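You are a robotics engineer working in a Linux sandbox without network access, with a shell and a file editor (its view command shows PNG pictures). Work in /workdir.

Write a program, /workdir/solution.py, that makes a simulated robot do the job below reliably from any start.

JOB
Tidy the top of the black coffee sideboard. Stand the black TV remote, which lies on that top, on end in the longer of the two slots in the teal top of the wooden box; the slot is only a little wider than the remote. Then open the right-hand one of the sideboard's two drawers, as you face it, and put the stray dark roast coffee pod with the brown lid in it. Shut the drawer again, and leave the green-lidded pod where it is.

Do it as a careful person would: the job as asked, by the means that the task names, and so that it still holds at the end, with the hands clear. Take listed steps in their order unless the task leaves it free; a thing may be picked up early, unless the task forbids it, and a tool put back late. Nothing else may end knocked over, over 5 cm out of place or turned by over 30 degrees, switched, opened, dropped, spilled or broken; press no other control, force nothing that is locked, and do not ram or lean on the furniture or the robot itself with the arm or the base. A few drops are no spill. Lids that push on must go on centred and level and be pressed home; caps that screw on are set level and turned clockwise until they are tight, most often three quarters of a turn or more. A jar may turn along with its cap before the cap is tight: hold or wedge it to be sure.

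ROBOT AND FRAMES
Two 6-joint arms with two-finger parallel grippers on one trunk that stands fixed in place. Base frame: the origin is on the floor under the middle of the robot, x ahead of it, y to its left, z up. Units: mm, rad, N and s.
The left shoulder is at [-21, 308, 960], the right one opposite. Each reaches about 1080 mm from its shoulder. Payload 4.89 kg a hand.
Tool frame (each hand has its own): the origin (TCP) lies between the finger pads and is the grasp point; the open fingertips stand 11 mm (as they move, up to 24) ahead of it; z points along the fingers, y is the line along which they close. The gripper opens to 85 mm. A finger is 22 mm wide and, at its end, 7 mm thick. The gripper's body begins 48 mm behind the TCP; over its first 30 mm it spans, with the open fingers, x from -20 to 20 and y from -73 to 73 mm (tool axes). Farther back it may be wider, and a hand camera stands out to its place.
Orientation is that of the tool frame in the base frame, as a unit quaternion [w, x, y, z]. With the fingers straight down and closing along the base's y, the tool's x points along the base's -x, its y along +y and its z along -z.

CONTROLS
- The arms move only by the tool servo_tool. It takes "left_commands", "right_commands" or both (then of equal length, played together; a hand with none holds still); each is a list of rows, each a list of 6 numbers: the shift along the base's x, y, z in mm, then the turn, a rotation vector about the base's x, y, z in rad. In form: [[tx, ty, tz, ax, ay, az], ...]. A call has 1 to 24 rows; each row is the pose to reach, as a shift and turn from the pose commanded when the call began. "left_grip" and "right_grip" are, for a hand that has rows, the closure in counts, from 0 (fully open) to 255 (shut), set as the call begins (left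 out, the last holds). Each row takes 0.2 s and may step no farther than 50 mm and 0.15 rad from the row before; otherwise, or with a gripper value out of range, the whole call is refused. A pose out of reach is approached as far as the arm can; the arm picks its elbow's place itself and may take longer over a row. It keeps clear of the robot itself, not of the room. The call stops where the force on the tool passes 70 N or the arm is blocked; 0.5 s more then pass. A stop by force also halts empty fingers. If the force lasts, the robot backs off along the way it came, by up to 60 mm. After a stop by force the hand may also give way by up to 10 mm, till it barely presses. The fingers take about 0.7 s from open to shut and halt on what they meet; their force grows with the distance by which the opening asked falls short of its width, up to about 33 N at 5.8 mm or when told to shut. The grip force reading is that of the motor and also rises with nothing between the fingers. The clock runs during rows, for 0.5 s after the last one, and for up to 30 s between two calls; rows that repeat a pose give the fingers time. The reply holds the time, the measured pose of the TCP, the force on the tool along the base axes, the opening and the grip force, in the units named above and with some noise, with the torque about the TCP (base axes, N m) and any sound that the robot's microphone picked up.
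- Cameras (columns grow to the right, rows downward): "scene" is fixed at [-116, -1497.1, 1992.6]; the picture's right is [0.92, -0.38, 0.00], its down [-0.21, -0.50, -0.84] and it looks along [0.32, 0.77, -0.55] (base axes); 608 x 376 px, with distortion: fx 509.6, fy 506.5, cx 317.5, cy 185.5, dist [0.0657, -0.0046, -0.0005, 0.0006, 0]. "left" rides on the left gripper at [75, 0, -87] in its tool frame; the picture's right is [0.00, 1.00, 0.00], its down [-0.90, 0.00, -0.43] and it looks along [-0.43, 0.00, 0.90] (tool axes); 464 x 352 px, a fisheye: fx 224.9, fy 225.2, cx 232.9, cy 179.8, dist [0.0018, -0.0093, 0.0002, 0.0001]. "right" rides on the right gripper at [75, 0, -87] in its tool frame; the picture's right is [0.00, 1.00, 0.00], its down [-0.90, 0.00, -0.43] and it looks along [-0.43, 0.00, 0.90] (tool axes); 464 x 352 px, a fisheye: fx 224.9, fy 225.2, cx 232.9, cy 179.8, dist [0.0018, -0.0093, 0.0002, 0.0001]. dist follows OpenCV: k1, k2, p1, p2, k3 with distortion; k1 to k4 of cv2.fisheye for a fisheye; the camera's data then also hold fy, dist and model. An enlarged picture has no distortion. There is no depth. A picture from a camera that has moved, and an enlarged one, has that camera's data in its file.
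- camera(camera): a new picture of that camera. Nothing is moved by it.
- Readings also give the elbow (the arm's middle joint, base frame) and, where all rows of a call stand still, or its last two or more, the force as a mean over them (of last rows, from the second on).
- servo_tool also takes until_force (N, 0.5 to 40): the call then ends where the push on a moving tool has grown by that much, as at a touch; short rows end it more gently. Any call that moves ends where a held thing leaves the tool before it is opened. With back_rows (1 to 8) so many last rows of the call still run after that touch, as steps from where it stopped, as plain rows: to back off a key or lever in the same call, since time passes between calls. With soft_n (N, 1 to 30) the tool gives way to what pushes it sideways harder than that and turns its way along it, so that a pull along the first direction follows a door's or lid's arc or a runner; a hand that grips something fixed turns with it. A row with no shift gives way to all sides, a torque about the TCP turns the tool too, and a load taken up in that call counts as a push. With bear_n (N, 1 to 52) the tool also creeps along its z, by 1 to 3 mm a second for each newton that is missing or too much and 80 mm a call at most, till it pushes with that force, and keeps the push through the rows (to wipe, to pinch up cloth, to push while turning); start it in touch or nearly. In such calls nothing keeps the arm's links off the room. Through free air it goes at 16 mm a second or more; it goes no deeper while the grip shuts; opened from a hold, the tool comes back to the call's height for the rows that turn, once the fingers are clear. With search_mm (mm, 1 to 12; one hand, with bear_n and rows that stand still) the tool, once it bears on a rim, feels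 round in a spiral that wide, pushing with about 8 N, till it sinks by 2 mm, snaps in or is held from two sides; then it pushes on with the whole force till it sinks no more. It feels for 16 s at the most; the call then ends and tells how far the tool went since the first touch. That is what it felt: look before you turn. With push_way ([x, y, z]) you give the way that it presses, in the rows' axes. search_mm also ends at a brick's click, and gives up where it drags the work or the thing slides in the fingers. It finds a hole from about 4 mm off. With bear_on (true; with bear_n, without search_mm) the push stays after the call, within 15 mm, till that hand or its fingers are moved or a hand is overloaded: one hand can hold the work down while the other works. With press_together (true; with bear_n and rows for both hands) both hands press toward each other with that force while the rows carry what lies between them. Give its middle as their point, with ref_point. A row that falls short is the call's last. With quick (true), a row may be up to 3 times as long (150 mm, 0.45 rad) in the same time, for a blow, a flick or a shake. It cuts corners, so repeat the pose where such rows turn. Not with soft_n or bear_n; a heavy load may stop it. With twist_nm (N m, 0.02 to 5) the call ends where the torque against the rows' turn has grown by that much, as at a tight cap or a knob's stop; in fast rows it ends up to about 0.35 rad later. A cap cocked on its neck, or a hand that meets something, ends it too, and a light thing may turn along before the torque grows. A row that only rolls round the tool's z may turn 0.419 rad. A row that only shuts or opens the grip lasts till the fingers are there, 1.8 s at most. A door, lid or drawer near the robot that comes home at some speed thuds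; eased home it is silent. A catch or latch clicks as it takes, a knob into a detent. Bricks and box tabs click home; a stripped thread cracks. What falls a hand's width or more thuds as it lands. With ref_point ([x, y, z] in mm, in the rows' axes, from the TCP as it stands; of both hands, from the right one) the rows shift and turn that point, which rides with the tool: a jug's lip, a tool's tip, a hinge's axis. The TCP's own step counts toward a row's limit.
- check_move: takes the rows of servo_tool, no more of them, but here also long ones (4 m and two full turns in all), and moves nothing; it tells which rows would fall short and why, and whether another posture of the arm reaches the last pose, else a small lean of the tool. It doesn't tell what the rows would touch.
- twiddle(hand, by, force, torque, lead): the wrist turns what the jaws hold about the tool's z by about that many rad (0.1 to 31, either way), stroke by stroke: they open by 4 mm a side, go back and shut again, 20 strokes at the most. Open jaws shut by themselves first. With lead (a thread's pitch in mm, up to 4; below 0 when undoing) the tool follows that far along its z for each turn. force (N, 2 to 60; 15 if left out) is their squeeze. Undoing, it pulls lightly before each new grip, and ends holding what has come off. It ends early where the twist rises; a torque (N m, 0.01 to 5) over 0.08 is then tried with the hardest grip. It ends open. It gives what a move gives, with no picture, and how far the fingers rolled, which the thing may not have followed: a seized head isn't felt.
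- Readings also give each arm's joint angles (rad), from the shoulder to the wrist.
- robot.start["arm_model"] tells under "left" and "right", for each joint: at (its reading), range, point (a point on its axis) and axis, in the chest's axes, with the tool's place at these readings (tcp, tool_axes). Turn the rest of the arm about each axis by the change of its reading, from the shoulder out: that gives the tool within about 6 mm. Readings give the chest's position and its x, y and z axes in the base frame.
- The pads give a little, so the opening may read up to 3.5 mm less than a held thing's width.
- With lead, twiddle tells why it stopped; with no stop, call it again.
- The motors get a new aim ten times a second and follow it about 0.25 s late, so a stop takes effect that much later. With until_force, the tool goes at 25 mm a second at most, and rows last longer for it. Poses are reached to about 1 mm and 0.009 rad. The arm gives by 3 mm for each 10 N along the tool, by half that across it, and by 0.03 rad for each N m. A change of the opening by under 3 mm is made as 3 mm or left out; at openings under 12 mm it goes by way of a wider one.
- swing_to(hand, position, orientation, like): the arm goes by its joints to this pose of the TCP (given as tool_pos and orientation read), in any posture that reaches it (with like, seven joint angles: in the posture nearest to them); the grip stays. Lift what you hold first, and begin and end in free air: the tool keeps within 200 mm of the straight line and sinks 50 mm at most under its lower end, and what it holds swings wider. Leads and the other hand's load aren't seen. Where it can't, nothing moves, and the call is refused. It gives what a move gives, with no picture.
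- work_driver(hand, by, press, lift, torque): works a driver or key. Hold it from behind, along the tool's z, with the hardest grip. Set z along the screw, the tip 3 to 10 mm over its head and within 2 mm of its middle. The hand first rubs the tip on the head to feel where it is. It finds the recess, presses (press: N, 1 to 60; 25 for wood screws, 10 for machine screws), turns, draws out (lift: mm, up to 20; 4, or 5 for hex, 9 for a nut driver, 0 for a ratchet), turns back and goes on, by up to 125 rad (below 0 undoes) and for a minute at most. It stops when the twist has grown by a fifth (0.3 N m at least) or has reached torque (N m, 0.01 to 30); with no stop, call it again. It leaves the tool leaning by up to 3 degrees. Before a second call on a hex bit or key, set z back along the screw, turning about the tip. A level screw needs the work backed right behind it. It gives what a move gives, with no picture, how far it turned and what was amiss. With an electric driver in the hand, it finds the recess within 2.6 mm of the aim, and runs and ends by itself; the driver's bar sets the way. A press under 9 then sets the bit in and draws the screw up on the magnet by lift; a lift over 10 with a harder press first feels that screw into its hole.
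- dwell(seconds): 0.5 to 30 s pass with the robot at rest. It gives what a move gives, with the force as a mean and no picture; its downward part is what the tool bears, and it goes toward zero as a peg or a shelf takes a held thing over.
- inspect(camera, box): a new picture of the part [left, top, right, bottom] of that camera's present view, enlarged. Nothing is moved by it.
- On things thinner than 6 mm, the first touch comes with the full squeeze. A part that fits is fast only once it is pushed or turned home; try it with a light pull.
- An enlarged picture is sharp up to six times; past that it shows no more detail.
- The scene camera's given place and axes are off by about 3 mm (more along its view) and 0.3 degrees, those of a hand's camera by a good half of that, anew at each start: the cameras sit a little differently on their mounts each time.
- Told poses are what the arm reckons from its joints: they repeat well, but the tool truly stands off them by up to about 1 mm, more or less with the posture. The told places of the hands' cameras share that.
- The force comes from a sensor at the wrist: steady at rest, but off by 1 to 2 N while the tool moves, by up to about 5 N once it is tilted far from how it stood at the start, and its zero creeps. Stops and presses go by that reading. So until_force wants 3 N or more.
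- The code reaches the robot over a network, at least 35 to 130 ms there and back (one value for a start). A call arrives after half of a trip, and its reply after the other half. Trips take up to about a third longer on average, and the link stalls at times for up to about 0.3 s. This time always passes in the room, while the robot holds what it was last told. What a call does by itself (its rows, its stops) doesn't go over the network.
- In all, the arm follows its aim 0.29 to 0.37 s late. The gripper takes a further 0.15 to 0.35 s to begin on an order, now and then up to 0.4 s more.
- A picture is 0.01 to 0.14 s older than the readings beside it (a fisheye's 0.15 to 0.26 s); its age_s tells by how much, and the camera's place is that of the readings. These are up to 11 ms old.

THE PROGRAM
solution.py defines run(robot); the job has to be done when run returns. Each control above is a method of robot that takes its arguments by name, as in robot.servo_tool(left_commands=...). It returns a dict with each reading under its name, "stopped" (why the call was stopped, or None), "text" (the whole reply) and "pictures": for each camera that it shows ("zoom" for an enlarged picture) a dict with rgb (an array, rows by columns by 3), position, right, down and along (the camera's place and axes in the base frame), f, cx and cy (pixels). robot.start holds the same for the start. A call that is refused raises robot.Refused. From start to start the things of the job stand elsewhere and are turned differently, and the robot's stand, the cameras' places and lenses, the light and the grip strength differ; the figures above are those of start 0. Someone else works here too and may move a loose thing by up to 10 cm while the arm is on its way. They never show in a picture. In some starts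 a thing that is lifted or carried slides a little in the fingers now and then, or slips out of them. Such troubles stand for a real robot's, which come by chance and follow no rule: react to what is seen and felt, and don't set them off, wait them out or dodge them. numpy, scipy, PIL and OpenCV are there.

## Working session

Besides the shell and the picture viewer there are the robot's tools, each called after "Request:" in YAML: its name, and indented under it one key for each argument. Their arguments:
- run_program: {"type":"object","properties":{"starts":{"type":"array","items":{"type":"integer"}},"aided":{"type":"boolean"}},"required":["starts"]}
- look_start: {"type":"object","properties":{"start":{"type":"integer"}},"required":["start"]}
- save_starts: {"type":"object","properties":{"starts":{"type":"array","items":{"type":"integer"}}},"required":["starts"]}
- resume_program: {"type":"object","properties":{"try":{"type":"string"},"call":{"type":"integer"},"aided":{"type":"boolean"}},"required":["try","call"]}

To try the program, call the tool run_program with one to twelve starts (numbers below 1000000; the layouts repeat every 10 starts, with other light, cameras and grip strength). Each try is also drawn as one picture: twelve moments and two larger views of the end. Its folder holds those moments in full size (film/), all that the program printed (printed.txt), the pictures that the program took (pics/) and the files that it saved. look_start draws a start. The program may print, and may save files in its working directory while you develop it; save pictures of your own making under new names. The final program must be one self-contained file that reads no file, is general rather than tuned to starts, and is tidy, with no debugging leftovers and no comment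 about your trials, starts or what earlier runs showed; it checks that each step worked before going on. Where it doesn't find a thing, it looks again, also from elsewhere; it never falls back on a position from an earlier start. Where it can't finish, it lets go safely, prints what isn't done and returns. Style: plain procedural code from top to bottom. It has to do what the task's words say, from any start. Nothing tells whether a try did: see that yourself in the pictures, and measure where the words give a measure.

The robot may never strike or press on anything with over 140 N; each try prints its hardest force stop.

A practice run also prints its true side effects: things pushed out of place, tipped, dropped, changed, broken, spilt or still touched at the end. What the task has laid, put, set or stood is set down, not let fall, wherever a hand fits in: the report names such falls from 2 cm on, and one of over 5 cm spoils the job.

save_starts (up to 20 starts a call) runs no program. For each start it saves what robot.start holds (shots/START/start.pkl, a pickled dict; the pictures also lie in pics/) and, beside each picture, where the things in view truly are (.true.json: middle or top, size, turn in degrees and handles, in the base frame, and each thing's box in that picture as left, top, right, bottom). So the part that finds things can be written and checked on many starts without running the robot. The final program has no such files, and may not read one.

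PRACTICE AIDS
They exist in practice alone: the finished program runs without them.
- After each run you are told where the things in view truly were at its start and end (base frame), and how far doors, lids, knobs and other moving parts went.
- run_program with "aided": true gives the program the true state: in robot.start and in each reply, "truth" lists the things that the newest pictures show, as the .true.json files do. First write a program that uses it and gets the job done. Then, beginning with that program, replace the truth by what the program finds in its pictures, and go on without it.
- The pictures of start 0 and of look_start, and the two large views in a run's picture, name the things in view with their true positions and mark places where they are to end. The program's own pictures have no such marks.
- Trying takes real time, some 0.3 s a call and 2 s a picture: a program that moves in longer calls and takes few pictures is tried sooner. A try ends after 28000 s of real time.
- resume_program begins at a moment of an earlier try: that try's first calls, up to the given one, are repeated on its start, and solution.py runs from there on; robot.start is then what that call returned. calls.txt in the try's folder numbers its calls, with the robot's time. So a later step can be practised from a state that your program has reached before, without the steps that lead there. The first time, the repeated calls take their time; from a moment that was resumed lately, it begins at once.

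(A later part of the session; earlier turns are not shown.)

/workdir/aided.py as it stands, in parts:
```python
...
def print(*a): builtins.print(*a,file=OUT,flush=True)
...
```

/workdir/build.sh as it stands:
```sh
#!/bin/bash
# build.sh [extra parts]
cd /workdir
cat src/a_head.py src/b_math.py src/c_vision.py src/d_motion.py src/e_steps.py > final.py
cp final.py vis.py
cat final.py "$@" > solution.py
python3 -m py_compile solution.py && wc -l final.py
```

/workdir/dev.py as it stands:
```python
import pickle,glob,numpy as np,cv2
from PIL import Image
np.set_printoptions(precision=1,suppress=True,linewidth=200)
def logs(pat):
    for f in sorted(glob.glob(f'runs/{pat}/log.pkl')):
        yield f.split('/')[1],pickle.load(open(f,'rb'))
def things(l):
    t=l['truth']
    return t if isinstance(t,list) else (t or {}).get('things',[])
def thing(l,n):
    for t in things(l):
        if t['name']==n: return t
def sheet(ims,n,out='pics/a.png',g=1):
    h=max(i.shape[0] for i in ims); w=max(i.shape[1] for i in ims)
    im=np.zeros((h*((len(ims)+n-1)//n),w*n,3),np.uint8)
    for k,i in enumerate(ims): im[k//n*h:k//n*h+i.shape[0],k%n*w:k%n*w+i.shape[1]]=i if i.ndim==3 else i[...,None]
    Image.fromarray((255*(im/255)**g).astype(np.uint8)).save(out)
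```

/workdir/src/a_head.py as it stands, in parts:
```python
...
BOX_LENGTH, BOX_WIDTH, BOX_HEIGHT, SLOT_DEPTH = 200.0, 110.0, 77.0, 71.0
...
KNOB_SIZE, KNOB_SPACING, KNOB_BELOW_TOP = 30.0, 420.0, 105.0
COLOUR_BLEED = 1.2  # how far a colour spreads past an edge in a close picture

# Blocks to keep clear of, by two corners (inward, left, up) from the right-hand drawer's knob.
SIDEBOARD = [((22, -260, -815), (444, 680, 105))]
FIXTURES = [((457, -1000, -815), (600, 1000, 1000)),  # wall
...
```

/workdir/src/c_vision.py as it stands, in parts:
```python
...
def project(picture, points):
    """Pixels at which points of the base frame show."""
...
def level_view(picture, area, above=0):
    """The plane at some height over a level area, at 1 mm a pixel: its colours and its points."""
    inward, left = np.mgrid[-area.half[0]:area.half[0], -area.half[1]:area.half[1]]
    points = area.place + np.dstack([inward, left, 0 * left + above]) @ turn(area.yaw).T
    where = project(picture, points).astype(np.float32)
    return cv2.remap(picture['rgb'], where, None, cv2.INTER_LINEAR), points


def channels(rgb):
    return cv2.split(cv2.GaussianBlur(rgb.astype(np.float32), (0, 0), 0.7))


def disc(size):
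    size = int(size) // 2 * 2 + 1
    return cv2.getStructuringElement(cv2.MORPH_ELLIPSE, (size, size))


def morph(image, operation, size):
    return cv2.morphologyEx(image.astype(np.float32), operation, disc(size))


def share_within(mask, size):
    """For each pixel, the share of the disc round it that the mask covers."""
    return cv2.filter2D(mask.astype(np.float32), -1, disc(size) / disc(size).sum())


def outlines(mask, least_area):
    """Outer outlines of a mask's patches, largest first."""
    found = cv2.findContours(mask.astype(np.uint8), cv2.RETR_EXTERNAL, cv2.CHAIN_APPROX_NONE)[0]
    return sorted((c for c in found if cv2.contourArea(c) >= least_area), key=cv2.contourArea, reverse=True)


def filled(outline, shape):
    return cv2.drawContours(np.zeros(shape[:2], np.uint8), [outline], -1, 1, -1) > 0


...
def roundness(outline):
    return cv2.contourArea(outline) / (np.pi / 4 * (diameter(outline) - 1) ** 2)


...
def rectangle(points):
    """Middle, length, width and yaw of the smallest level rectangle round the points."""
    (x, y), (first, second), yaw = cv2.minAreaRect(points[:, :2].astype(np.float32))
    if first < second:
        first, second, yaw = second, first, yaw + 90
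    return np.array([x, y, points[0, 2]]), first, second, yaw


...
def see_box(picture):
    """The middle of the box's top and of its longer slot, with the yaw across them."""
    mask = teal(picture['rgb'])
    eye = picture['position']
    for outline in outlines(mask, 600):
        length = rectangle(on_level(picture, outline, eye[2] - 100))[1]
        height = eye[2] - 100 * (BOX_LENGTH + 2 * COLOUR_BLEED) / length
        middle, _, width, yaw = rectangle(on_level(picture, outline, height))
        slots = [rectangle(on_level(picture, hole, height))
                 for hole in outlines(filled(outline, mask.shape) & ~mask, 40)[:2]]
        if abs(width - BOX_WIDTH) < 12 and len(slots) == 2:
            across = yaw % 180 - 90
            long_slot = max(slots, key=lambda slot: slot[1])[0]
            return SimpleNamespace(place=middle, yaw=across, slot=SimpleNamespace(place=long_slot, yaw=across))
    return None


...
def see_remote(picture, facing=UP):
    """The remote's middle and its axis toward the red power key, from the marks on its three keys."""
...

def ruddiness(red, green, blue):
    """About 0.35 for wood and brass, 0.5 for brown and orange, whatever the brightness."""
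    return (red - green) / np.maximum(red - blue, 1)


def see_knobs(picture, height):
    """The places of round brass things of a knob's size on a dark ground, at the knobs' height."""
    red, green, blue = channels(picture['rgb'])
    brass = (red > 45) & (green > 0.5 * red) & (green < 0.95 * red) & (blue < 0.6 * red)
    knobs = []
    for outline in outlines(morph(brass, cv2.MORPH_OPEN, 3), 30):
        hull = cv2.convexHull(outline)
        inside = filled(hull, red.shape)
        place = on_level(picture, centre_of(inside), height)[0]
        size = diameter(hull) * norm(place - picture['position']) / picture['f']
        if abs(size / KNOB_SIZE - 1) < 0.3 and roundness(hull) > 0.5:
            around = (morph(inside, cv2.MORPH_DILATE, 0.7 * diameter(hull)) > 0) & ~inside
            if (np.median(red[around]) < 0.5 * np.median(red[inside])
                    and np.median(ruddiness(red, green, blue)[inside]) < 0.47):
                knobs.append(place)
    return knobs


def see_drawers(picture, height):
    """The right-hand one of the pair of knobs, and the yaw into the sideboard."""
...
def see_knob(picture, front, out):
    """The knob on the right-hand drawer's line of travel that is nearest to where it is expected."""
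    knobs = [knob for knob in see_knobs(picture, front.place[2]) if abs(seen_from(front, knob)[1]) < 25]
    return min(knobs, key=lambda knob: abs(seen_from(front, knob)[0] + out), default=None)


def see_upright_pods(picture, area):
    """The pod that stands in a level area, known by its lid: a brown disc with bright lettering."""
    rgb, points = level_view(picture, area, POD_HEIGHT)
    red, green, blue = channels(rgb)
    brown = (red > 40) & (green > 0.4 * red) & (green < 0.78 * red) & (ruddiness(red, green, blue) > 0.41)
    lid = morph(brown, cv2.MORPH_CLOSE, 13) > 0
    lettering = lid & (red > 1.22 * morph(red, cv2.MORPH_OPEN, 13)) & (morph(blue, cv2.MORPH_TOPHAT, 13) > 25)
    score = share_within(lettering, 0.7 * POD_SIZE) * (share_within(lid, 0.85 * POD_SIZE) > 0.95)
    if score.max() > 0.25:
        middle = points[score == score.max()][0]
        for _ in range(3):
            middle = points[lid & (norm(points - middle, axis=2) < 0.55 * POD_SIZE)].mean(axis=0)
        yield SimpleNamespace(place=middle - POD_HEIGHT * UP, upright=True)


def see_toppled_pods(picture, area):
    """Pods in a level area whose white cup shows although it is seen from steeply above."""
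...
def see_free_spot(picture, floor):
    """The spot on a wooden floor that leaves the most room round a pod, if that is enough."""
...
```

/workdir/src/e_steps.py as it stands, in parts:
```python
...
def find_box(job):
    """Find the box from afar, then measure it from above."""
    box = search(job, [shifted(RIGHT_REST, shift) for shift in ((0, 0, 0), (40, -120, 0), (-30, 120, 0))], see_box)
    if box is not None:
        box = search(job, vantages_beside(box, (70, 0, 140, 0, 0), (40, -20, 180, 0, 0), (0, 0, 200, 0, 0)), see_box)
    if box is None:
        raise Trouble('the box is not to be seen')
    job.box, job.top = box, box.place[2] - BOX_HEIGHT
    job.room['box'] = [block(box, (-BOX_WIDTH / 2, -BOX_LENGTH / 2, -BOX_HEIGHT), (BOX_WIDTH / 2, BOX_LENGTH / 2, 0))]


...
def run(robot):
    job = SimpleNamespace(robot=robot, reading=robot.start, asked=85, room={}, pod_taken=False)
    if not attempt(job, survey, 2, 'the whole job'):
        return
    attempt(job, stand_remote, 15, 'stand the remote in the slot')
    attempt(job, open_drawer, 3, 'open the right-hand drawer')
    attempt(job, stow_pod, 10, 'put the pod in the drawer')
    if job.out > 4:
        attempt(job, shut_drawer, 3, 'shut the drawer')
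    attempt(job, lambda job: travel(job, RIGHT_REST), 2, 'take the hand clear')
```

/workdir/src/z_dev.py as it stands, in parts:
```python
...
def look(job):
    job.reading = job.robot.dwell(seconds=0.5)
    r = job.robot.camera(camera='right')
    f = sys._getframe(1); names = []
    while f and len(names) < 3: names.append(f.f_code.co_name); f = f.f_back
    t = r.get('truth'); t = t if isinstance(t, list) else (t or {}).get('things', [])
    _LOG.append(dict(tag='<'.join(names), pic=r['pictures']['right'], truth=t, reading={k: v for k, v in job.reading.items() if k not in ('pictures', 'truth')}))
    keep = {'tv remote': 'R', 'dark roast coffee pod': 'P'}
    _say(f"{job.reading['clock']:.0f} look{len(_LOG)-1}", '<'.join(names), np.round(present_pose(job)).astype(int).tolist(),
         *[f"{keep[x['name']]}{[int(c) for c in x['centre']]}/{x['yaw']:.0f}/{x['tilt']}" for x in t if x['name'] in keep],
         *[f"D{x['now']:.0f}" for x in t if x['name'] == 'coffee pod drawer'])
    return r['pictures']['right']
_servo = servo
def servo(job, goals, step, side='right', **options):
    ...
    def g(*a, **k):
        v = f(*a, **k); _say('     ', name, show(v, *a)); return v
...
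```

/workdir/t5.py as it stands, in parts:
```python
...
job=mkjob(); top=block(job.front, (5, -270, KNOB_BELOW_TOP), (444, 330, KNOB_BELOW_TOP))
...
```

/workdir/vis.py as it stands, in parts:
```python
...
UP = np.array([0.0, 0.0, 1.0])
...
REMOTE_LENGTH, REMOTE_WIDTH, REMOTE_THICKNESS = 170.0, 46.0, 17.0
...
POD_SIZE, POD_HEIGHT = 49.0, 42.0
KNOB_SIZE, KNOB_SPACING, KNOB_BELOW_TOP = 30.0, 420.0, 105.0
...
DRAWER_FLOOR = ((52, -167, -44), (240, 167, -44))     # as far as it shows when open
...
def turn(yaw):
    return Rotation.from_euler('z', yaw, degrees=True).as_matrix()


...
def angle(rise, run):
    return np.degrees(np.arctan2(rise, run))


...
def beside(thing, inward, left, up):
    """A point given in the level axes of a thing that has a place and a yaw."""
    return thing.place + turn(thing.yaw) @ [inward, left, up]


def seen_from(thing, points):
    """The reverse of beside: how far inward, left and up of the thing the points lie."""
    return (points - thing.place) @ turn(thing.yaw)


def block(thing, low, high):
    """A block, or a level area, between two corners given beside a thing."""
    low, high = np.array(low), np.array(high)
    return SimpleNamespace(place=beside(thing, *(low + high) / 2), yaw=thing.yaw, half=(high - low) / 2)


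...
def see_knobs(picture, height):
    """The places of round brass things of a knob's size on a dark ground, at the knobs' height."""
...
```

View /workdir/pics/a.png

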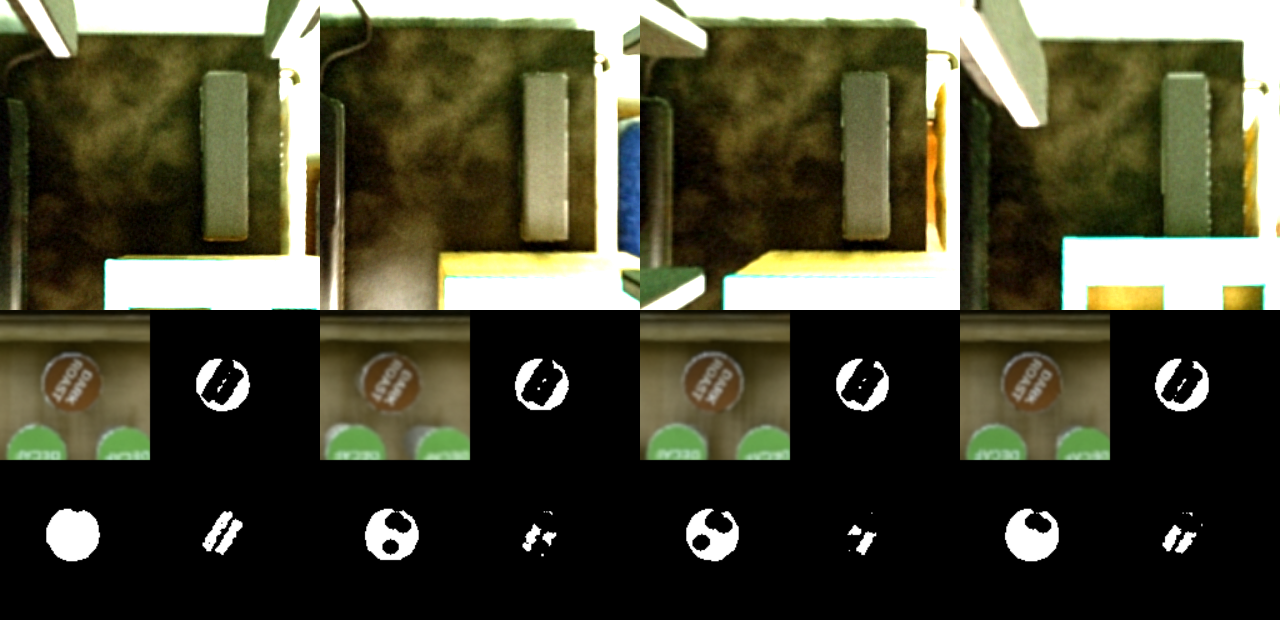

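```bash
cd /workdir && python3 - <<'E'
def sub(f,a,b):
    t=open(f).read(); assert t.count(a)==1,(f,a,t.count(a)); open(f,'w').write(t.replace(a,b))
sub('src/c_vision.py','''def ruddiness(''','''def see_remote_back(picture, area):
    """The remote when it lies on its keys in a level area: an even grey bar of its size."""
    rgb, points = level_view(picture, area, REMOTE_THICKNESS + 2)
    blue = channels(rgb)[2]
    bars = []
    for level in np.geomspace(3, 70, 25):
        even = morph((blue > level) & (blue < 2.2 * level + 12), cv2.MORPH_OPEN, 21)
        for outline in outlines(even, 0.75 * REMOTE_LENGTH * REMOTE_WIDTH):
            middle, length, width, yaw = rectangle(points[filled(outline, blue.shape)])
            misfit = norm([(length - REMOTE_LENGTH) / 20, (width - REMOTE_WIDTH) / 8,
                           (1 - cv2.contourArea(outline) / (length * width)) / 0.15])
            if misfit < 1:
                bars.append((misfit, SimpleNamespace(place=middle - REMOTE_THICKNESS / 2 * UP, axis=turn(yaw)[:, 0])))
    return min(bars, key=lambda bar: bar[0])[1] if bars else None


def ruddiness(''')
E
./build.sh src/z_dev.py; cat > t8.py <<'E'
from dev import *
from vis import *
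import sys,collections
fr=SimpleNamespace(place=np.array([483,-120,815.]),yaw=0)
area=block(fr,(10,-300,105),(457,15,105))
for n,L in logs(sys.argv[1]):
    out=[]
    for i,l in enumerate(L[:18]):
        if not('pick_remote' in l['tag'] and not l['tag'].startswith('measure')): continue
        t=thing(l,'tv remote')
        if not t or t['centre'][2]>935: continue
        pic=dict(l['pic'])
        if t['tilt']<90:
            # paint the keys over with the body's colour
            c=np.array(t['centre']); th=SimpleNamespace(place=c+[0,0,9],yaw=t['yaw'])
            poly=project(pic,np.array([beside(th,a,b,0) for a,b in [(a,-79) for a in (-17,17)]+[(17,b) for b in range(-79,80,10)]+[(a,79) for a in (17,-17)]+[(-17,b) for b in range(79,-80,-10)]]))
            m=cv2.fillPoly(np.zeros(pic['rgb'].shape[:2],np.uint8),[poly.astype(np.int32)],1)>0
            rgb=pic['rgb'].copy(); rgb[m]=np.percentile(rgb[m],35,axis=0); pic['rgb']=rgb
        r=see_remote_back(pic,area)
        if r is None: out.append('-')
        else: out.append('%.0f/%.0f'%(norm((r.place-t['centre'])[:2]),(angle(r.axis[1],r.axis[0])-t['yaw'])%180-90))
    fp=[i for i,l in enumerate(L) if 'pick_remote' not in l['tag'] and thing(l,'tv remote') and thing(l,'tv remote')['centre'][2]>1000 and see_remote_back(l['pic'],area)]
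    print(n,*out,'FP',fp)
E
time python3 t8.py '00[789]*'
```

```text
881 final.py
007_start0 - - - 4/0 - - 3/0 3/0 - FP []
007_start8 5/-1 - - FP []
007_start9 6/2 2/1 - 2/0 3/0 2/0 2/1 4/1 FP []
008_start0 - - - 5/0 4/0 - FP []
008_start1 1/-1 - - FP []
008_start2 2/2 - - - FP []
008_start3 2/0 - - FP []
008_start4 2/-1 - - FP []
008_start5 3/1 - - FP []
008_start6 5/0 4/-1 4/-1 FP []
008_start7 - - - FP []
009_start10 4/0 - - FP []
009_start11 4/-0 5/0 - FP []
009_start12 3/-0 - - 5/0 3/-1 1/1 - 4/-0 - FP []
009_start13 - - - 5/1 3/2 - FP []
009_start14 2/-0 - - FP []
009_start15 3/0 - FP []
009_start16 1/0 - - FP [16]
009_start17 4/-0 - - 1/1 5/0 3/2 FP []
real	0m54.438s
user	0m54.121s
sys	0m2.287s
```

```bash
cd /workdir && python3 - <<'E'
from dev import *
from vis import *
fr=SimpleNamespace(place=np.array([483,-120,815.]),yaw=0)
area=block(fr,(150,-300,105),(457,15,105))
ims=[]
for pat in ['007_start8','008_start1','008_start7','009_start14']:
  for n,L in logs(pat):
    for l in [l for l in L if l['tag'].startswith('hover_over<g<pick_r')][-2:]:
        rgb,p=level_view(l['pic'],area,19)
        ims.append(cv2.resize((255*(rgb[::-1,::-1]/255)**0.45).astype(np.uint8),None,fx=.8,fy=.8))
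sheet(ims,4)
E
```

```text
(no output)
```

View /workdir/pics/a.png

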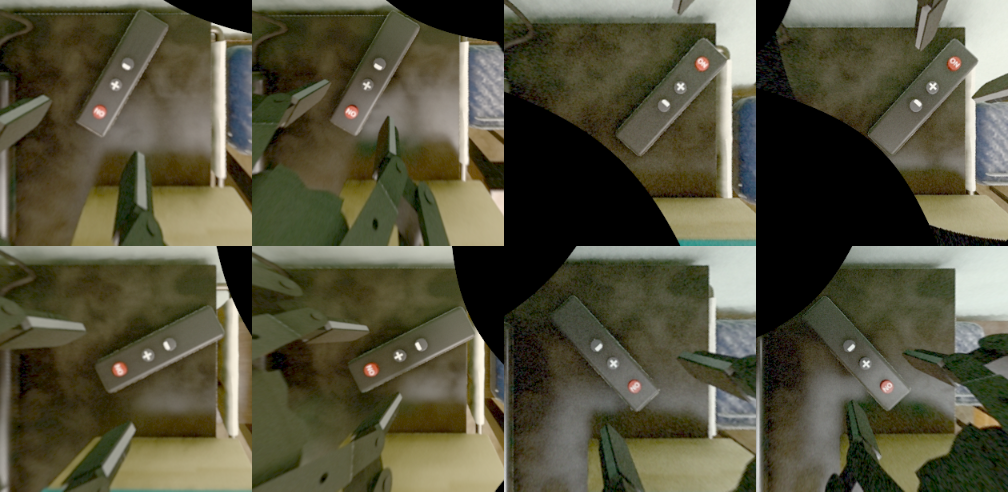

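```bash
cd /workdir && python3 - <<'E'
t=open('src/c_vision.py').read()
a=t.index('def see_remote_back'); b=t.index('def ruddiness(')
t=t[:a]+'''def see_remote_back(picture, area):
    """The remote when it lies on its keys in a level area: a plain, dark bar that is known by its edges."""
    rgb, points = level_view(picture, area, REMOTE_THICKNESS + 2)
    red, green, blue = channels(rgb)
    down, across = np.gradient(cv2.GaussianBlur(np.log(green + blue + 20), (0, 0), 1.2))
    edges = (down + 1j * across) ** 2  # squared, so that it doesn't matter which side is the brighter
    edges /= np.abs(edges) + 0.025 ** 2
    unlike = np.maximum(np.abs(edges), (green > 110) | (red + green + blue == 0))
    grid = np.dstack(np.mgrid[-95:96, -95:96])
    best, best_score = None, 0.3
    for yaw in range(0, 180, 3):
        along, aside = np.moveaxis(grid @ turn(yaw)[:2, :2], -1, 0)
        crosswise = (edges * np.exp(-2j * np.radians(yaw))).real
        sides = [mean_under(-crosswise, (abs(aside - side * REMOTE_WIDTH / 2) < 2) & (abs(along) < 80)) for side in (-1, 1)]
        ends = mean_under(crosswise, (abs(abs(along) - REMOTE_LENGTH / 2) < 2) & (abs(aside) < 20))
        score = 0.6 * np.minimum(*sides) + 0.4 * ends - mean_under(unlike, (abs(along) < 78) & (abs(aside) < 15))
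        if score.max() > best_score:
            best_score = score.max()
            middle = points[score == best_score][0] - REMOTE_THICKNESS / 2 * UP
            best = SimpleNamespace(place=middle, axis=turn(area.yaw + yaw)[:, 0], score=best_score)
    return best


'''+t[b:]
t=t.replace('''def share_within(mask, size):
    """For each pixel, the share of the disc round it that the mask covers."""
    return cv2.filter2D(mask.astype(np.float32), -1, disc(size) / disc(size).sum())
''','''def mean_under(image, stencil):
    """For each pixel, the image's mean under the stencil that is centred there."""
    return cv2.filter2D(image.astype(np.float32), -1, stencil / stencil.sum(), borderType=cv2.BORDER_CONSTANT)
''').replace("share_within(lettering, 0.7 * POD_SIZE) * (share_within(lid, 0.85 * POD_SIZE) > 0.95)","mean_under(lettering, disc(0.7 * POD_SIZE)) * (mean_under(lid, disc(0.85 * POD_SIZE)) > 0.95)")
open('src/c_vision.py','w').write(t)
t=open('t8.py').read()
t=t.replace("'%.0f/%.0f'%(","'%.2f:%.0f/%.0f'%(r.score,").replace("for n,L in logs(sys.argv[1]):","def one(a):\n    n,L=a")
t=t.replace("rgb[m]=np.percentile(rgb[m],35,axis=0)","g=rgb.astype(float).sum(2); k=m&((g>np.percentile(g[m],50)*1.25+8)|(g<np.percentile(g[m],50)*0.7-5)); k=cv2.dilate(k.astype(np.uint8),disc(7))*m; rgb=cv2.inpaint(rgb,k.astype(np.uint8),5,cv2.INPAINT_TELEA)")
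t=t.replace("fp=[i for i,l in enumerate(L) if","fp=[(i,round(float(r.score),2)) for i,l in enumerate(L[:26]) if").replace("and see_remote_back(l['pic'],area)]","and (r:=see_remote_back(l['pic'],area))]")
t=t.replace("    print(n,*out,'FP',fp)","    return ' '.join([n,*out,'FP',str(fp)])\nimport multiprocessing as mp\nwith mp.Pool() as P:\n    for s in P.imap(one,logs(sys.argv[1])): print(s)")
t=t.replace("area=block(fr,(10,-300,105),(457,15,105))","area=block(fr,(10,-310,105),(465,15,105))")
open('t8.py','w').write(t)
E
nproc; ./build.sh src/z_dev.py; sed -i 's/best_score = None, 0.3/best_score = None, 0.05/' vis.py; time OMP_NUM_THREADS=1 python3 t8.py '00[789]*'
```

```text
2
888 final.py
007_start0 0.45:2/-1 0.40:2/-1 0.16:7/-1 0.41:3/-1 0.33:1/-1 0.39:3/-1 0.66:2/-1 0.49:1/-1 0.36:2/-1 FP []
007_start8 0.51:5/0 0.33:6/0 0.17:1/0 FP [(10, 0.16), (11, 0.15), (13, 0.17), (14, 0.2), (15, 0.17), (16, 0.08), (17, 0.1), (18, 0.1), (19, 0.19), (20, 0.07), (21, 0.06)]
007_start9 0.56:2/0 0.56:3/0 0.41:4/0 0.66:2/0 0.65:4/0 0.54:2/0 0.68:2/1 0.54:1/1 FP [(21, 0.05), (22, 0.12), (24, 0.08)]
008_start0 0.45:2/-1 0.38:2/-1 0.18:3/-1 0.68:2/0 0.58:1/0 0.51:1/0 FP [(16, 0.12), (17, 0.2), (19, 0.1), (20, 0.12), (21, 0.19), (22, 0.23), (25, 0.16)]
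008_start1 0.48:3/0 0.47:1/0 0.44:4/0 FP [(10, 0.07), (13, 0.14), (21, 0.35)]
008_start2 0.47:5/2 0.21:5/-1 0.19:4/2 0.21:3/2 FP [(11, 0.12), (12, 0.07), (14, 0.05), (16, 0.11), (17, 0.06), (20, 0.13), (22, 0.31)]
008_start3 0.32:2/-1 0.31:2/-1 0.17:4/-1 FP [(11, 0.06), (13, 0.06), (14, 0.07), (15, 0.15), (16, 0.06), (19, 0.11), (20, 0.08), (21, 0.39)]
008_start4 0.52:4/-1 0.41:5/-1 0.25:5/-1 FP [(10, 0.14), (11, 0.08), (13, 0.39), (15, 0.11), (19, 0.14), (21, 0.12), (23, 0.12), (25, 0.09)]
008_start5 0.26:5/0 0.19:3/3 0.08:1/0 FP [(10, 0.1)]
008_start6 0.63:3/1 0.54:3/1 0.45:2/1 FP [(10, 0.17), (11, 0.16), (13, 0.18), (14, 0.07), (15, 0.16), (16, 0.06), (19, 0.14), (20, 0.1), (21, 0.41)]
008_start7 0.58:5/0 0.49:4/0 0.31:3/0 FP [(10, 0.17), (11, 0.19), (13, 0.15), (14, 0.09), (15, 0.18), (16, 0.13), (17, 0.11), (18, 0.11), (19, 0.16), (20, 0.22), (21, 0.44)]
009_start10 0.50:4/-1 0.44:2/-1 0.19:2/-1 FP [(10, 0.16), (11, 0.09), (13, 0.14), (14, 0.11), (15, 0.14), (16, 0.06), (19, 0.15), (20, 0.16), (21, 0.34)]
009_start11 0.38:2/0 0.38:2/0 0.44:4/0 FP [(11, 0.07), (20, 0.08), (22, 0.13)]
009_start12 0.46:6/-1 0.31:2/2 0.28:4/2 0.66:1/-1 0.80:2/-1 0.67:1/-1 0.65:2/-1 0.64:5/-1 0.28:29/-1 FP []
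009_start13 0.41:6/-1 0.28:4/-1 0.12:1/-1 0.60:3/1 0.57:11/1 0.39:3/1 FP [(16, 0.17), (17, 0.17), (19, 0.13), (20, 0.06), (21, 0.14), (22, 0.14), (23, 0.09), (24, 0.12), (25, 0.14)]
009_start14 0.40:4/-1 0.23:3/-1 0.16:5/-1 FP [(10, 0.07), (13, 0.08), (14, 0.06), (15, 0.09), (20, 0.13), (21, 0.18)]
009_start15 0.52:6/0 0.41:4/0 FP [(21, 0.18), (22, 0.18), (24, 0.11), (25, 0.05)]
009_start16 0.68:4/1 0.50:1/1 0.46:2/1 FP [(10, 0.16), (11, 0.22), (13, 0.19), (14, 0.06), (15, 0.18), (16, 0.1), (17, 0.11), (19, 0.18), (21, 0.37)]
009_start17 0.43:1/0 0.43:2/0 0.30:2/0 0.56:1/0 0.45:2/0 0.42:3/0 FP [(16, 0.12), (17, 0.11), (19, 0.22), (20, 0.3), (21, 0.12), (22, 0.1), (23, 0.09), (24, 0.12), (25, 0.15)]
real	2m57.317s
user	5m43.212s
sys	0m0.678s
```

```bash
cd /workdir && python3 - <<'E'
def sub(f,a,b):
    t=open(f).read(); assert t.count(a)==1,(f,a,t.count(a)); open(f,'w').write(t.replace(a,b))
sub('src/c_vision.py',"best, best_score = None, 0.3","best, best_score = None, 0.25")
sub('src/c_vision.py',", score=best_score)",")")
E
./build.sh src/z_dev.py; cat > t9.py <<'E'
"""stress test: t9.py PATTERN which n_aug"""
from dev import *
from vis import *
import sys,collections,multiprocessing as mp
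cv2.setNumThreads(1)
which=sys.argv[2].split(','); NA=int(sys.argv[3])
def aug(pic,rs,k):
    if k==0: return pic,''
    g=np.array([rs.uniform(.93,1.07),1,rs.uniform(.9,1.1)])*rs.uniform(.75,1.25); s=rs.uniform(0.01,0.8)
    im=cv2.GaussianBlur(pic['rgb'].astype(np.float32),(0,0),s)*g+rs.normal(0,1.5,pic['rgb'].shape)
    p=dict(pic); p['rgb']=np.clip(im,0,255).astype(np.uint8); return p,'%.2f,%.2f,%.2f b%.1f'%(g[0]/g[1],g[1],g[2]/g[1],s)
fr=SimpleNamespace(place=np.array([483,-120,815.]),yaw=0)
def one(a):
    n,L=a; res=[]
    for k in range(NA):
      for i,l in enumerate(L[:36]):
        rs=np.random.RandomState(k*1000+hash(n[-2:].encode()[-1])%100)
        tag=l['tag']; d=thing(l,'coffee pod drawer'); p=thing(l,'dark roast coffee pod'); r=thing(l,'tv remote')
        def rec(kind,err,lim): res.append((kind,err,err is None or err>lim,n,i,desc))
        if 'box' in which and 'find_box' in tag:
            pic,desc=aug(l['pic'],rs,k); b=see_box(pic); rec('box',b and norm(b.slot.place-[630,-262,997]),12)
        if 'knob' in which and tag.startswith('search<survey'):
            pic,desc=aug(l['pic'],rs,k); b=see_drawers(pic,815); rec('pair',b and norm(b.place-fr.place),10)
        if 'knob' in which and 'find_knob' in tag and d:
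            pic,desc=aug(l['pic'],rs,k); b=see_knob(pic,fr,d['now']); rec('knob',None if b is None else norm(b-d['handles'][0]),8)
        if 'remote' in which and 'pick_remote' in tag and r and r['tilt']<60:
            pic,desc=aug(l['pic'],rs,k); b=see_remote(pic); rec('remote_'+tag[:5],b and norm(b.place-r['centre']),12 if tag[0]=='s' else 7)
        if 'pod' in which and p and p['tilt']<20 and p['centre'][2]>900 and ('find_pod' in tag or 'hover_over<g<stow' in tag):
            pic,desc=aug(l['pic'],rs,k); b=next(see_upright_pods(pic,block(fr,(5,-270,105),(444,330,105))),None); rec('pod_'+tag[:5],b and norm((b.place-p['centre'])[:2]),6)
        if 'pod' in which and p and d and d['now']>150 and ('pod_in' in tag or tag.startswith('search<stow')):
            pic,desc=aug(l['pic'],rs,k); dr=SimpleNamespace(place=np.array(d['handles'][0]),yaw=0); fl=block(dr,*DRAWER_FLOOR)
            if p['centre'][2]>900:
                s=see_free_spot(pic,fl); rec('spot',None if s is None else abs(seen_from(dr,s)[0]-91),6)
            fl.half+=(15,15,0); b=next(see_upright_pods(pic,fl),None); t=next(see_toppled_pods(pic,fl),None)
            if p['centre'][2]>900: rec('no_up',0 if b is None else 99,6); rec('no_topple',0 if t is None else 99,6)
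            elif p['tilt']<20: rec('in_drawer',b and norm((b.place-p['centre'])[:2]),8)
            else: rec('toppled',t and norm((t.place-p['centre'])[:2]),10)
    return res
with mp.Pool(2) as P: R=[x for r in P.imap(one,logs(sys.argv[1])) for x in r]
for kind in sorted({r[0] for r in R}):
    S=[r for r in R if r[0]==kind]; bad=[r for r in S if r[2]]; e=[r[1] for r in S if not r[2]]
    print(kind,len(S),'bad',len(bad),'wrong',sum(r[1] is not None for r in bad),'err %.1f/%.1f'%(np.mean(e),np.max(e)))
    for r in bad[:int(sys.argv[4]) if len(sys.argv)>4 else 5]: print('    ',r[3],r[4],r[5],r[1] and round(r[1]))
E
time OMP_NUM_THREADS=1 python3 t9.py '00[789]*' box,knob,remote,pod 5
```

```text
888 final.py
box 200 bad 8 wrong 8 err 4.4/12.0
     009_start11 0 0.96,1.12,0.94 b0.1 13
     009_start15 5  13
     009_start15 5 1.02,1.07,0.92 b0.3 13
     009_start15 5 0.98,1.20,1.06 b0.6 14
     009_start15 5 1.03,0.94,1.06 b0.5 13
in_drawer 115 bad 10 wrong 0 err 2.6/7.6
     009_start15 31  None
     009_start15 32  None
     009_start15 33  None
     009_start15 31 1.02,1.07,0.92 b0.3 None
     009_start15 30 0.98,1.20,1.06 b0.6 None
knob 425 bad 0 wrong 0 err 2.4/5.9
no_topple 90 bad 0 wrong 0 err 0.0/0.0
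no_up 90 bad 7 wrong 7 err 0.0/0.0
     008_start1 15 1.04,0.95,1.07 b0.3 99
     008_start1 15 1.05,1.17,1.01 b0.2 99
     008_start7 15 1.06,0.89,1.09 b0.1 99
     008_start7 15 1.06,1.22,1.05 b0.2 99
     009_start11 16 1.04,0.95,1.07 b0.3 99
pair 125 bad 45 wrong 0 err 2.9/6.2
     007_start8 2 1.03,1.21,0.95 b0.6 None
     007_start8 2 1.01,1.22,0.93 b0.3 None
     007_start8 2 0.95,1.20,0.94 b0.5 None
     008_start6 2  None
     008_start6 2 1.05,1.12,0.95 b0.1 None
pod_hover 170 bad 0 wrong 0 err 2.0/4.3
pod_searc 200 bad 23 wrong 0 err 1.9/5.1
     009_start15 11  None
     009_start15 12  None
     009_start15 13  None
     009_start15 14  None
     009_start15 15  None
remote_hover 285 bad 2 wrong 2 err 2.1/5.3
     008_start3 6 0.96,0.79,0.91 b0.1 14
     008_start7 6 0.98,1.18,0.92 b0.8 10
remote_measu 255 bad 0 wrong 0 err 2.2/5.0
remote_searc 140 bad 7 wrong 5 err 4.7/11.9
     007_start0 25 1.01,0.97,0.91 b0.2 19
     007_start9 11 0.98,0.85,1.05 b0.8 13
     007_start9 11 0.96,1.21,1.06 b0.4 12
     007_start9 11 0.99,1.11,1.03 b0.1 12
     007_start9 11 1.06,1.08,1.07 b0.4 14
spot 90 bad 7 wrong 5 err 0.9/6.0
     008_start1 15 1.04,0.95,1.07 b0.3 9
     008_start6 15 1.05,1.18,1.08 b0.6 7
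     008_start7 15 1.06,0.89,1.09 b0.1 None
     008_start7 15 1.06,1.22,1.05 b0.2 7
     009_start15 26 1.03,0.94,1.06 b0.5 7
toppled 45 bad 0 wrong 0 err 2.2/2.6
real	0m37.259s
user	1m10.282s
sys	0m0.965s
```

```bash
cd /workdir && python3 - <<'E'
from dev import *
from vis import *
import sys
ims=[]
for n,L in logs('00[789]*'):
    pic=L[1]['pic']; bx=SimpleNamespace(place=np.array([630,-310,997.]),yaw=0)
    t=np.median(level_view(pic,block(bx,(-45,-10,0),(45,5,0)))[0].reshape(-1,3),0)
    l=[l for l in L if l['tag'].startswith('search<stow')][0]; d=thing(l,'coffee pod drawer'); dr=SimpleNamespace(place=np.array(d['handles'][0]),yaw=0)
    w=np.median(level_view(l['pic'],block(dr,(62,-100,-44),(110,100,-44)),42)[0].reshape(-1,3),0)
    l=[l for l in L if 'find_pod' in l['tag']][0]; p=thing(l,'dark roast coffee pod')
    rgb=level_view(l['pic'],block(SimpleNamespace(place=np.array(p['centre']),yaw=0),(-40,-40,21),(40,40,21)))[0]
    y,x=np.mgrid[-40:40,-40:40]; v=rgb[np.hypot(x,y)<21].astype(float); o=np.argsort(v[:,2]); b=v[o[:len(o)//3]].mean(0); wh=v[o[-len(o)//12:]].mean(0)
    f=lambda c:'%3d %.2f %.2f'%(c[1],c[0]/c[1],c[2]/c[1])
    print(n,'teal',f(t),'| wood',f(w),'| brown',f(b),'| letters',f(wh)); ims.append(cv2.resize(rgb,None,fx=1.5,fy=1.5))
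sheet(ims,10)
E
```

```text
007_start0 teal 170 0.48 0.91 | wood 115 1.21 0.63 | brown  74 1.66 0.41 | letters 162 1.17 0.85
007_start8 teal 161 0.50 0.91 | wood 123 1.27 0.63 | brown  77 1.79 0.33 | letters 186 1.22 0.84
007_start9 teal 185 0.48 0.93 | wood 126 1.18 0.64 | brown  85 1.61 0.43 | letters 179 1.16 0.86
008_start0 teal 170 0.48 0.91 | wood 132 1.20 0.64 | brown  74 1.65 0.42 | letters 164 1.17 0.85
008_start1 teal 184 0.49 0.93 | wood 127 1.21 0.65 | brown  75 1.71 0.37 | letters 194 1.16 0.86
008_start2 teal 178 0.49 0.89 | wood 125 1.24 0.62 | brown  74 1.74 0.33 | letters 179 1.18 0.83
008_start3 teal 148 0.47 0.93 | wood 109 1.19 0.61 | brown  66 1.69 0.36 | letters 169 1.15 0.88
008_start4 teal 170 0.48 0.92 | wood 107 1.23 0.63 | brown  67 1.73 0.34 | letters 171 1.17 0.86
008_start5 teal 170 0.48 0.92 | wood 107 1.21 0.62 | brown  64 1.72 0.35 | letters 167 1.16 0.86
008_start6 teal 172 0.48 0.90 | wood 116 1.22 0.62 | brown  69 1.71 0.36 | letters 168 1.18 0.85
008_start7 teal 184 0.50 0.89 | wood 113 1.25 0.60 | brown  70 1.73 0.37 | letters 164 1.19 0.83
009_start10 teal 184 0.49 0.92 | wood 130 1.19 0.65 | brown  77 1.66 0.40 | letters 180 1.16 0.85
009_start11 teal 177 0.49 0.92 | wood 120 1.23 0.63 | brown  71 1.73 0.37 | letters 172 1.18 0.86
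009_start12 teal 182 0.48 0.91 | wood 127 1.20 0.63 | brown  79 1.67 0.37 | letters 185 1.15 0.86
009_start13 teal 162 0.48 0.91 | wood 116 1.23 0.61 | brown  72 1.71 0.37 | letters 183 1.16 0.86
009_start14 teal 174 0.46 0.95 | wood 119 1.15 0.67 | brown  69 1.61 0.37 | letters 179 1.11 0.88
009_start15 teal 173 0.42 0.99 | wood 121 1.08 0.68 | brown  74 1.48 0.44 | letters 175 1.05 0.92
009_start16 teal 178 0.49 0.91 | wood 119 1.24 0.64 | brown  72 1.75 0.36 | letters 165 1.21 0.85
009_start17 teal 158 0.48 0.93 | wood  95 1.23 0.61 | brown  73 1.70 0.40 | letters 184 1.16 0.86
```

View /workdir/pics/a.png

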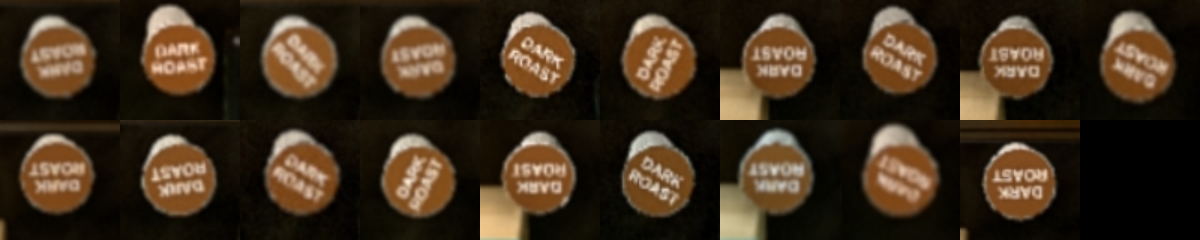

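```bash
cd /workdir && python3 - <<'E'
def sub(f,a,b):
    t=open(f).read(); assert t.count(a)==1,(f,a,t.count(a)); open(f,'w').write(t.replace(a,b))
sub('src/c_vision.py','''    """The middle of the box's top and of its longer slot, with the yaw across them."""''','''    """The middle of the box's top and of its longer slot, with the yaw across them, and the top's colour."""''')
sub('src/c_vision.py','''            long_slot = max(slots, key=lambda slot: slot[1])[0]
            return SimpleNamespace(place=middle, yaw=across, slot=SimpleNamespace(place=long_slot, yaw=across))
''','''            long_slot = SimpleNamespace(place=max(slots, key=lambda slot: slot[1])[0], yaw=across)
            colour = np.median(picture['rgb'][filled(outline, mask.shape) & mask], axis=0)
            return SimpleNamespace(place=middle, yaw=across, slot=long_slot, colour=colour)
''')
sub('src/a_head.py',"COLOUR_BLEED = 1.2  # how far a colour spreads past an edge in a close picture\n","""
COLOUR_BLEED = 1.2  # how far a colour spreads past an edge in a close picture
TEAL_TINT = np.array([0.48, 1.0, 0.915])  # red, green and blue of the box's top; pictures are balanced to it
""")
sub('src/d_motion.py','''    job.reading = job.robot.dwell(seconds=0.5)
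    return job.robot.camera(camera='right')['pictures']['right']
''','''    """A picture from the hand at rest, with the colour cast taken out."""
    job.reading = job.robot.dwell(seconds=0.5)
    picture = job.robot.camera(camera='right')['pictures']['right']
    return {**picture, 'rgb': np.clip(picture['rgb'] * job.gains, 0, 255).astype(np.float32)}
''')
sub('src/e_steps.py','''    job.box, job.top = box, box.place[2] - BOX_HEIGHT
''','''    job.box, job.top = box, box.place[2] - BOX_HEIGHT
    job.gains = job.gains * TEAL_TINT * box.colour[1] / box.colour
''')
sub('src/e_steps.py',"asked=85, room={},","asked=85, gains=1.0, room={},")
sub('src/z_dev.py',"    return r['pictures']['right']\n","    picture = r['pictures']['right']\n    return {**picture, 'rgb': np.clip(picture['rgb'] * job.gains, 0, 255).astype(np.float32)}\n")
sub('src/c_vision.py','''    lid = morph(brown, cv2.MORPH_CLOSE, 13) > 0
    lettering = lid & (red > 1.22 * morph(red, cv2.MORPH_OPEN, 13)) & (morph(blue, cv2.MORPH_TOPHAT, 13) > 25)
''','''    lid = morph(brown, cv2.MORPH_CLOSE, 27) > 0
    lettering = lid & (red > 1.15 * morph(red, cv2.MORPH_OPEN, 27)) & (morph(blue, cv2.MORPH_TOPHAT, 27) > 25)
''')
sub('src/c_vision.py',"(green < 0.95 * red) & (blue < 0.6 * red)","(green < 1.02 * red) & (blue < 0.65 * red)")
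t=open('t9.py').read()
t=t.replace("""def aug(pic,rs,k):
    if k==0: return pic,''""","""def aug(pic,rs,k):
    pic={**pic,'rgb':np.clip(pic['rgb']*GAINS,0,255).astype(np.float32)}
    if k==0: return pic,''""").replace("rs.uniform(.93,1.07),1,rs.uniform(.9,1.1)","rs.uniform(.96,1.04),1,rs.uniform(.95,1.05)").replace(".astype(np.uint8); return p",".astype(np.float32); return p")
t=t.replace("    n,L=a; res=[]\n","    global GAINS\n    n,L=a; res=[]; c=see_box(L[1]['pic']).colour; GAINS=TEAL_TINT*c[1]/c\n")
t=t.replace("('find_pod' in tag or","('find_pod' in tag and L[i-1]['tag']!=tag or").replace("tag.startswith('search<survey'):","tag.startswith('search<survey') and L[i-1]['tag']!=tag:")
open('t9.py','w').write(t)
E
./build.sh src/z_dev.py; time OMP_NUM_THREADS=1 python3 t9.py '00[789]*' knob,remote,pod 5 6
```

```text
894 final.py
in_drawer 115 bad 0 wrong 0 err 2.4/4.9
knob 425 bad 0 wrong 0 err 2.4/5.6
no_topple 90 bad 0 wrong 0 err 0.0/0.0
no_up 90 bad 3 wrong 3 err 0.0/0.0
     009_start11 16 1.02,0.95,1.03 b0.3 99
     009_start11 16 1.03,1.17,1.01 b0.2 99
     009_start17 21 1.03,0.89,1.05 b0.1 99
pair 100 bad 21 wrong 0 err 2.9/5.8
     007_start8 2 1.02,1.21,0.98 b0.6 None
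     007_start8 2 1.00,1.22,0.96 b0.3 None
     007_start8 2 0.97,1.20,0.97 b0.5 None
     007_start9 2 0.98,1.21,1.03 b0.4 None
     008_start6 2  None
     008_start6 2 1.03,1.12,0.97 b0.1 None
pod_hover 170 bad 0 wrong 0 err 2.1/5.1
pod_searc 180 bad 0 wrong 0 err 2.0/5.5
remote_hover 285 bad 0 wrong 0 err 2.1/5.3
remote_measu 255 bad 0 wrong 0 err 2.2/4.9
remote_searc 140 bad 3 wrong 2 err 4.8/12.0
     007_start0 25 1.01,0.90,1.00 b0.7 12
     007_start9 11 1.03,1.08,1.04 b0.4 13
     008_start0 11 1.00,0.97,0.95 b0.2 None
spot 90 bad 0 wrong 0 err 0.6/2.0
toppled 45 bad 0 wrong 0 err 2.2/2.6
real	0m43.861s
user	1m21.290s
sys	0m0.894s
```

```bash
cd /workdir && python3 - <<'E'
from dev import *
from vis import *
ims=[]
def bal(L,pic,g=1):
    c=see_box(L[1]['pic']).colour
    return {**pic,'rgb':np.clip(pic['rgb']*TEAL_TINT*c[1]/c*g,0,255).astype(np.float32)}
for pat,g in (('008_start6',1),('007_start8',1.2),('007_start9',1.2),('009_start15',1),('008_start3',1),('009_start10',1.2)):
  for n,L in logs(pat):
    pic=bal(L,L[2]['pic'],g)
    red, green, blue = channels(pic['rgb'])
    brass = (red > 45) & (green > 0.5 * red) & (green < 1.02 * red) & (blue < 0.65 * red)
    m=morph(brass, cv2.MORPH_OPEN, 3)
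    print(n,see_knobs(pic,815))
    col=[]
    for kn in ([483,-120,815.],[483,300,815.]):
        u,v=project(pic,np.array(kn)).astype(int); s=np.s_[v-22:v+22,u-22:u+22]
        col.append(np.hstack([pic['rgb'][s],np.dstack([m[s]*255]*3)]))
    ims.append(cv2.resize(np.vstack(col),None,fx=2.3,fy=2.3,interpolation=cv2.INTER_NEAREST))
for pat,k in (('009_start11',16),('009_start17',21)):
  for n,L in logs(pat):
    l=L[k]; pic=bal(L,l['pic'],np.array([1.03,1,1.04])); d=thing(l,'coffee pod drawer'); dr=SimpleNamespace(place=np.array(d['handles'][0]),yaw=0); fl=block(dr,*DRAWER_FLOOR); fl.half+=(15,15,0)
    print([seen_from(dr,p.place) for p in see_upright_pods(pic,fl)])
    rgb,_=level_view(pic,fl,42); red, green, blue = channels(rgb)
    brown = (red > 40) & (green > 0.4 * red) & (green < 0.78 * red) & (ruddiness(red, green, blue) > 0.41)
    lid = morph(brown, cv2.MORPH_CLOSE, 27) > 0
    lettering = lid & (red > 1.15 * morph(red, cv2.MORPH_OPEN, 27)) & (morph(blue, cv2.MORPH_TOPHAT, 27) > 25)
    ims+= [cv2.resize(x,None,fx=.55,fy=.55) for x in (rgb,np.dstack([brown,lid,lettering]).astype(np.float32)*255)]
sheet(ims,6)
E
```

```text
008_start6 [array([ 487.4, -123.1,  815. ])]
007_start8 [array([ 482.8, -121.6,  815. ])]
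007_start9 [array([ 484.9, -120.9,  815. ])]
009_start15 [array([ 480.7, -123.8,  815. ]), array([480.4, 294.2, 815. ])]
008_start3 [array([ 485.1, -122.2,  815. ]), array([487.9, 297.4, 815. ])]
009_start10 [array([ 482.5, -122.7,  815. ])]
[array([ 60.3, 127. , -44. ])]
[]
```

View /workdir/pics/a.png

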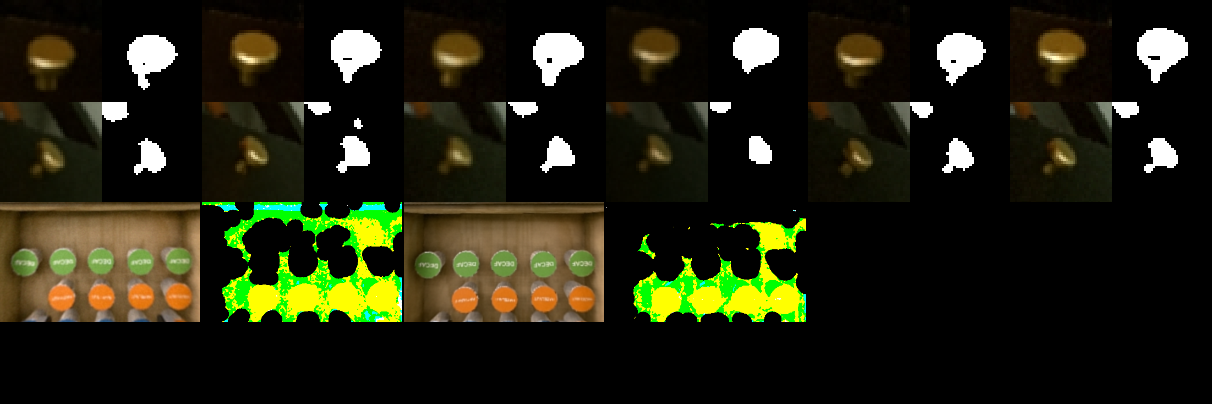

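```bash
cd /workdir && python3 - <<'E'
def sub(f,a,b):
    t=open(f).read(); assert t.count(a)==1,(f,a,t.count(a)); open(f,'w').write(t.replace(a,b))
sub('src/c_vision.py',"(green < 0.78 * red)","(green < 0.72 * red)")
sub('src/c_vision.py',"if abs(size / KNOB_SIZE - 1) < 0.3 and roundness(hull) > 0.5:","if 0.7 < size / KNOB_SIZE < 1.7 and roundness(hull) > 0.4:")
E
./build.sh src/z_dev.py; time OMP_NUM_THREADS=1 python3 t9.py '00[789]*' knob,pod 8 6; cat > /tmp/m.py <<'E'
from dev import *
from vis import *
fr=SimpleNamespace(place=np.array([483,-120,815.]),yaw=0)
def sc(pic,area):
    rgb,points=level_view(pic,area,42); red, green, blue = channels(rgb)
    out=[]
    for th in (0.68,0.72,0.75):
        brown = (red > 40) & (green > 0.4 * red) & (green < th * red) & (ruddiness(red, green, blue) > 0.41)
        lid = morph(brown, cv2.MORPH_CLOSE, 27) > 0
        lettering = lid & (red > 1.15 * morph(red, cv2.MORPH_OPEN, 27)) & (morph(blue, cv2.MORPH_TOPHAT, 27) > 25)
        out.append((mean_under(lettering, disc(0.7 * POD_SIZE)) * (mean_under(lid, disc(0.85 * POD_SIZE)) > 0.95)).max())
    return out
A={}
for n,L in logs('00[789]*'):
    c=see_box(L[1]['pic']).colour
    for l in L[:36]:
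        pic={**l['pic'],'rgb':np.clip(l['pic']['rgb']*TEAL_TINT*c[1]/c,0,255).astype(np.float32)}
        d=thing(l,'coffee pod drawer'); p=thing(l,'dark roast coffee pod'); tag=l['tag']
        if not p or not d or p['tilt']>20: continue
        if d['now']>150 and ('pod_in' in tag or tag.startswith('search<stow')):
            fl=block(SimpleNamespace(place=np.array(d['handles'][0]),yaw=0),*DRAWER_FLOOR); fl.half+=(15,15,0)
            A.setdefault(('drawer',p['centre'][2]<900),[]).append(sc(pic,fl))
        if 'hover_over<g<stow' in tag or ('find_pod' in tag and abs(l['reading']['right_tool_pos'][0]-513)<15):
            A.setdefault(('top',p['centre'][2]>900),[]).append(sc(pic,block(fr,(5,-270,105),(444,330,105))))
np.set_printoptions(precision=2)
for k,v in A.items(): v=np.array(v); print(k,len(v),v.min(0),np.median(v,0),v.max(0))
E
PYTHONPATH=. python3 /tmp/m.py
```

```text
894 final.py
in_drawer 184 bad 0 wrong 0 err 2.3/4.1
knob 680 bad 0 wrong 0 err 2.4/5.6
no_topple 144 bad 0 wrong 0 err 0.0/0.0
no_up 144 bad 0 wrong 0 err 0.0/0.0
pair 160 bad 0 wrong 0 err 2.9/6.2
pod_hover 272 bad 0 wrong 0 err 2.1/5.5
pod_searc 288 bad 0 wrong 0 err 2.0/5.5
spot 144 bad 0 wrong 0 err 0.6/2.0
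toppled 72 bad 0 wrong 0 err 2.2/2.6
real	0m52.938s
user	1m38.761s
sys	0m1.487s
Traceback (most recent call last):
  File "/tmp/m.py", line 1, in <module>
    from dev import *
  File "/workdir/dev.py", line 1, in <module>
    import pickle,glob,numpy as np,cv2
ModuleNotFoundError: No module named 'cv2'
```

```bash
cd /workdir && cp /tmp/m.py t10.py && python3 t10.py
```

```text
('top', True) 70 [0.5 0.5 0.5] [0.59 0.59 0.59] [0.66 0.66 0.66]
('drawer', False) 18 [0. 0. 0.] [0. 0. 0.] [0.02 0.02 0.02]
('drawer', True) 23 [0.52 0.52 0.52] [0.57 0.57 0.57] [0.62 0.62 0.62]
('top', False) 4 [0. 0. 0.] [0. 0. 0.] [0. 0. 0.]
```

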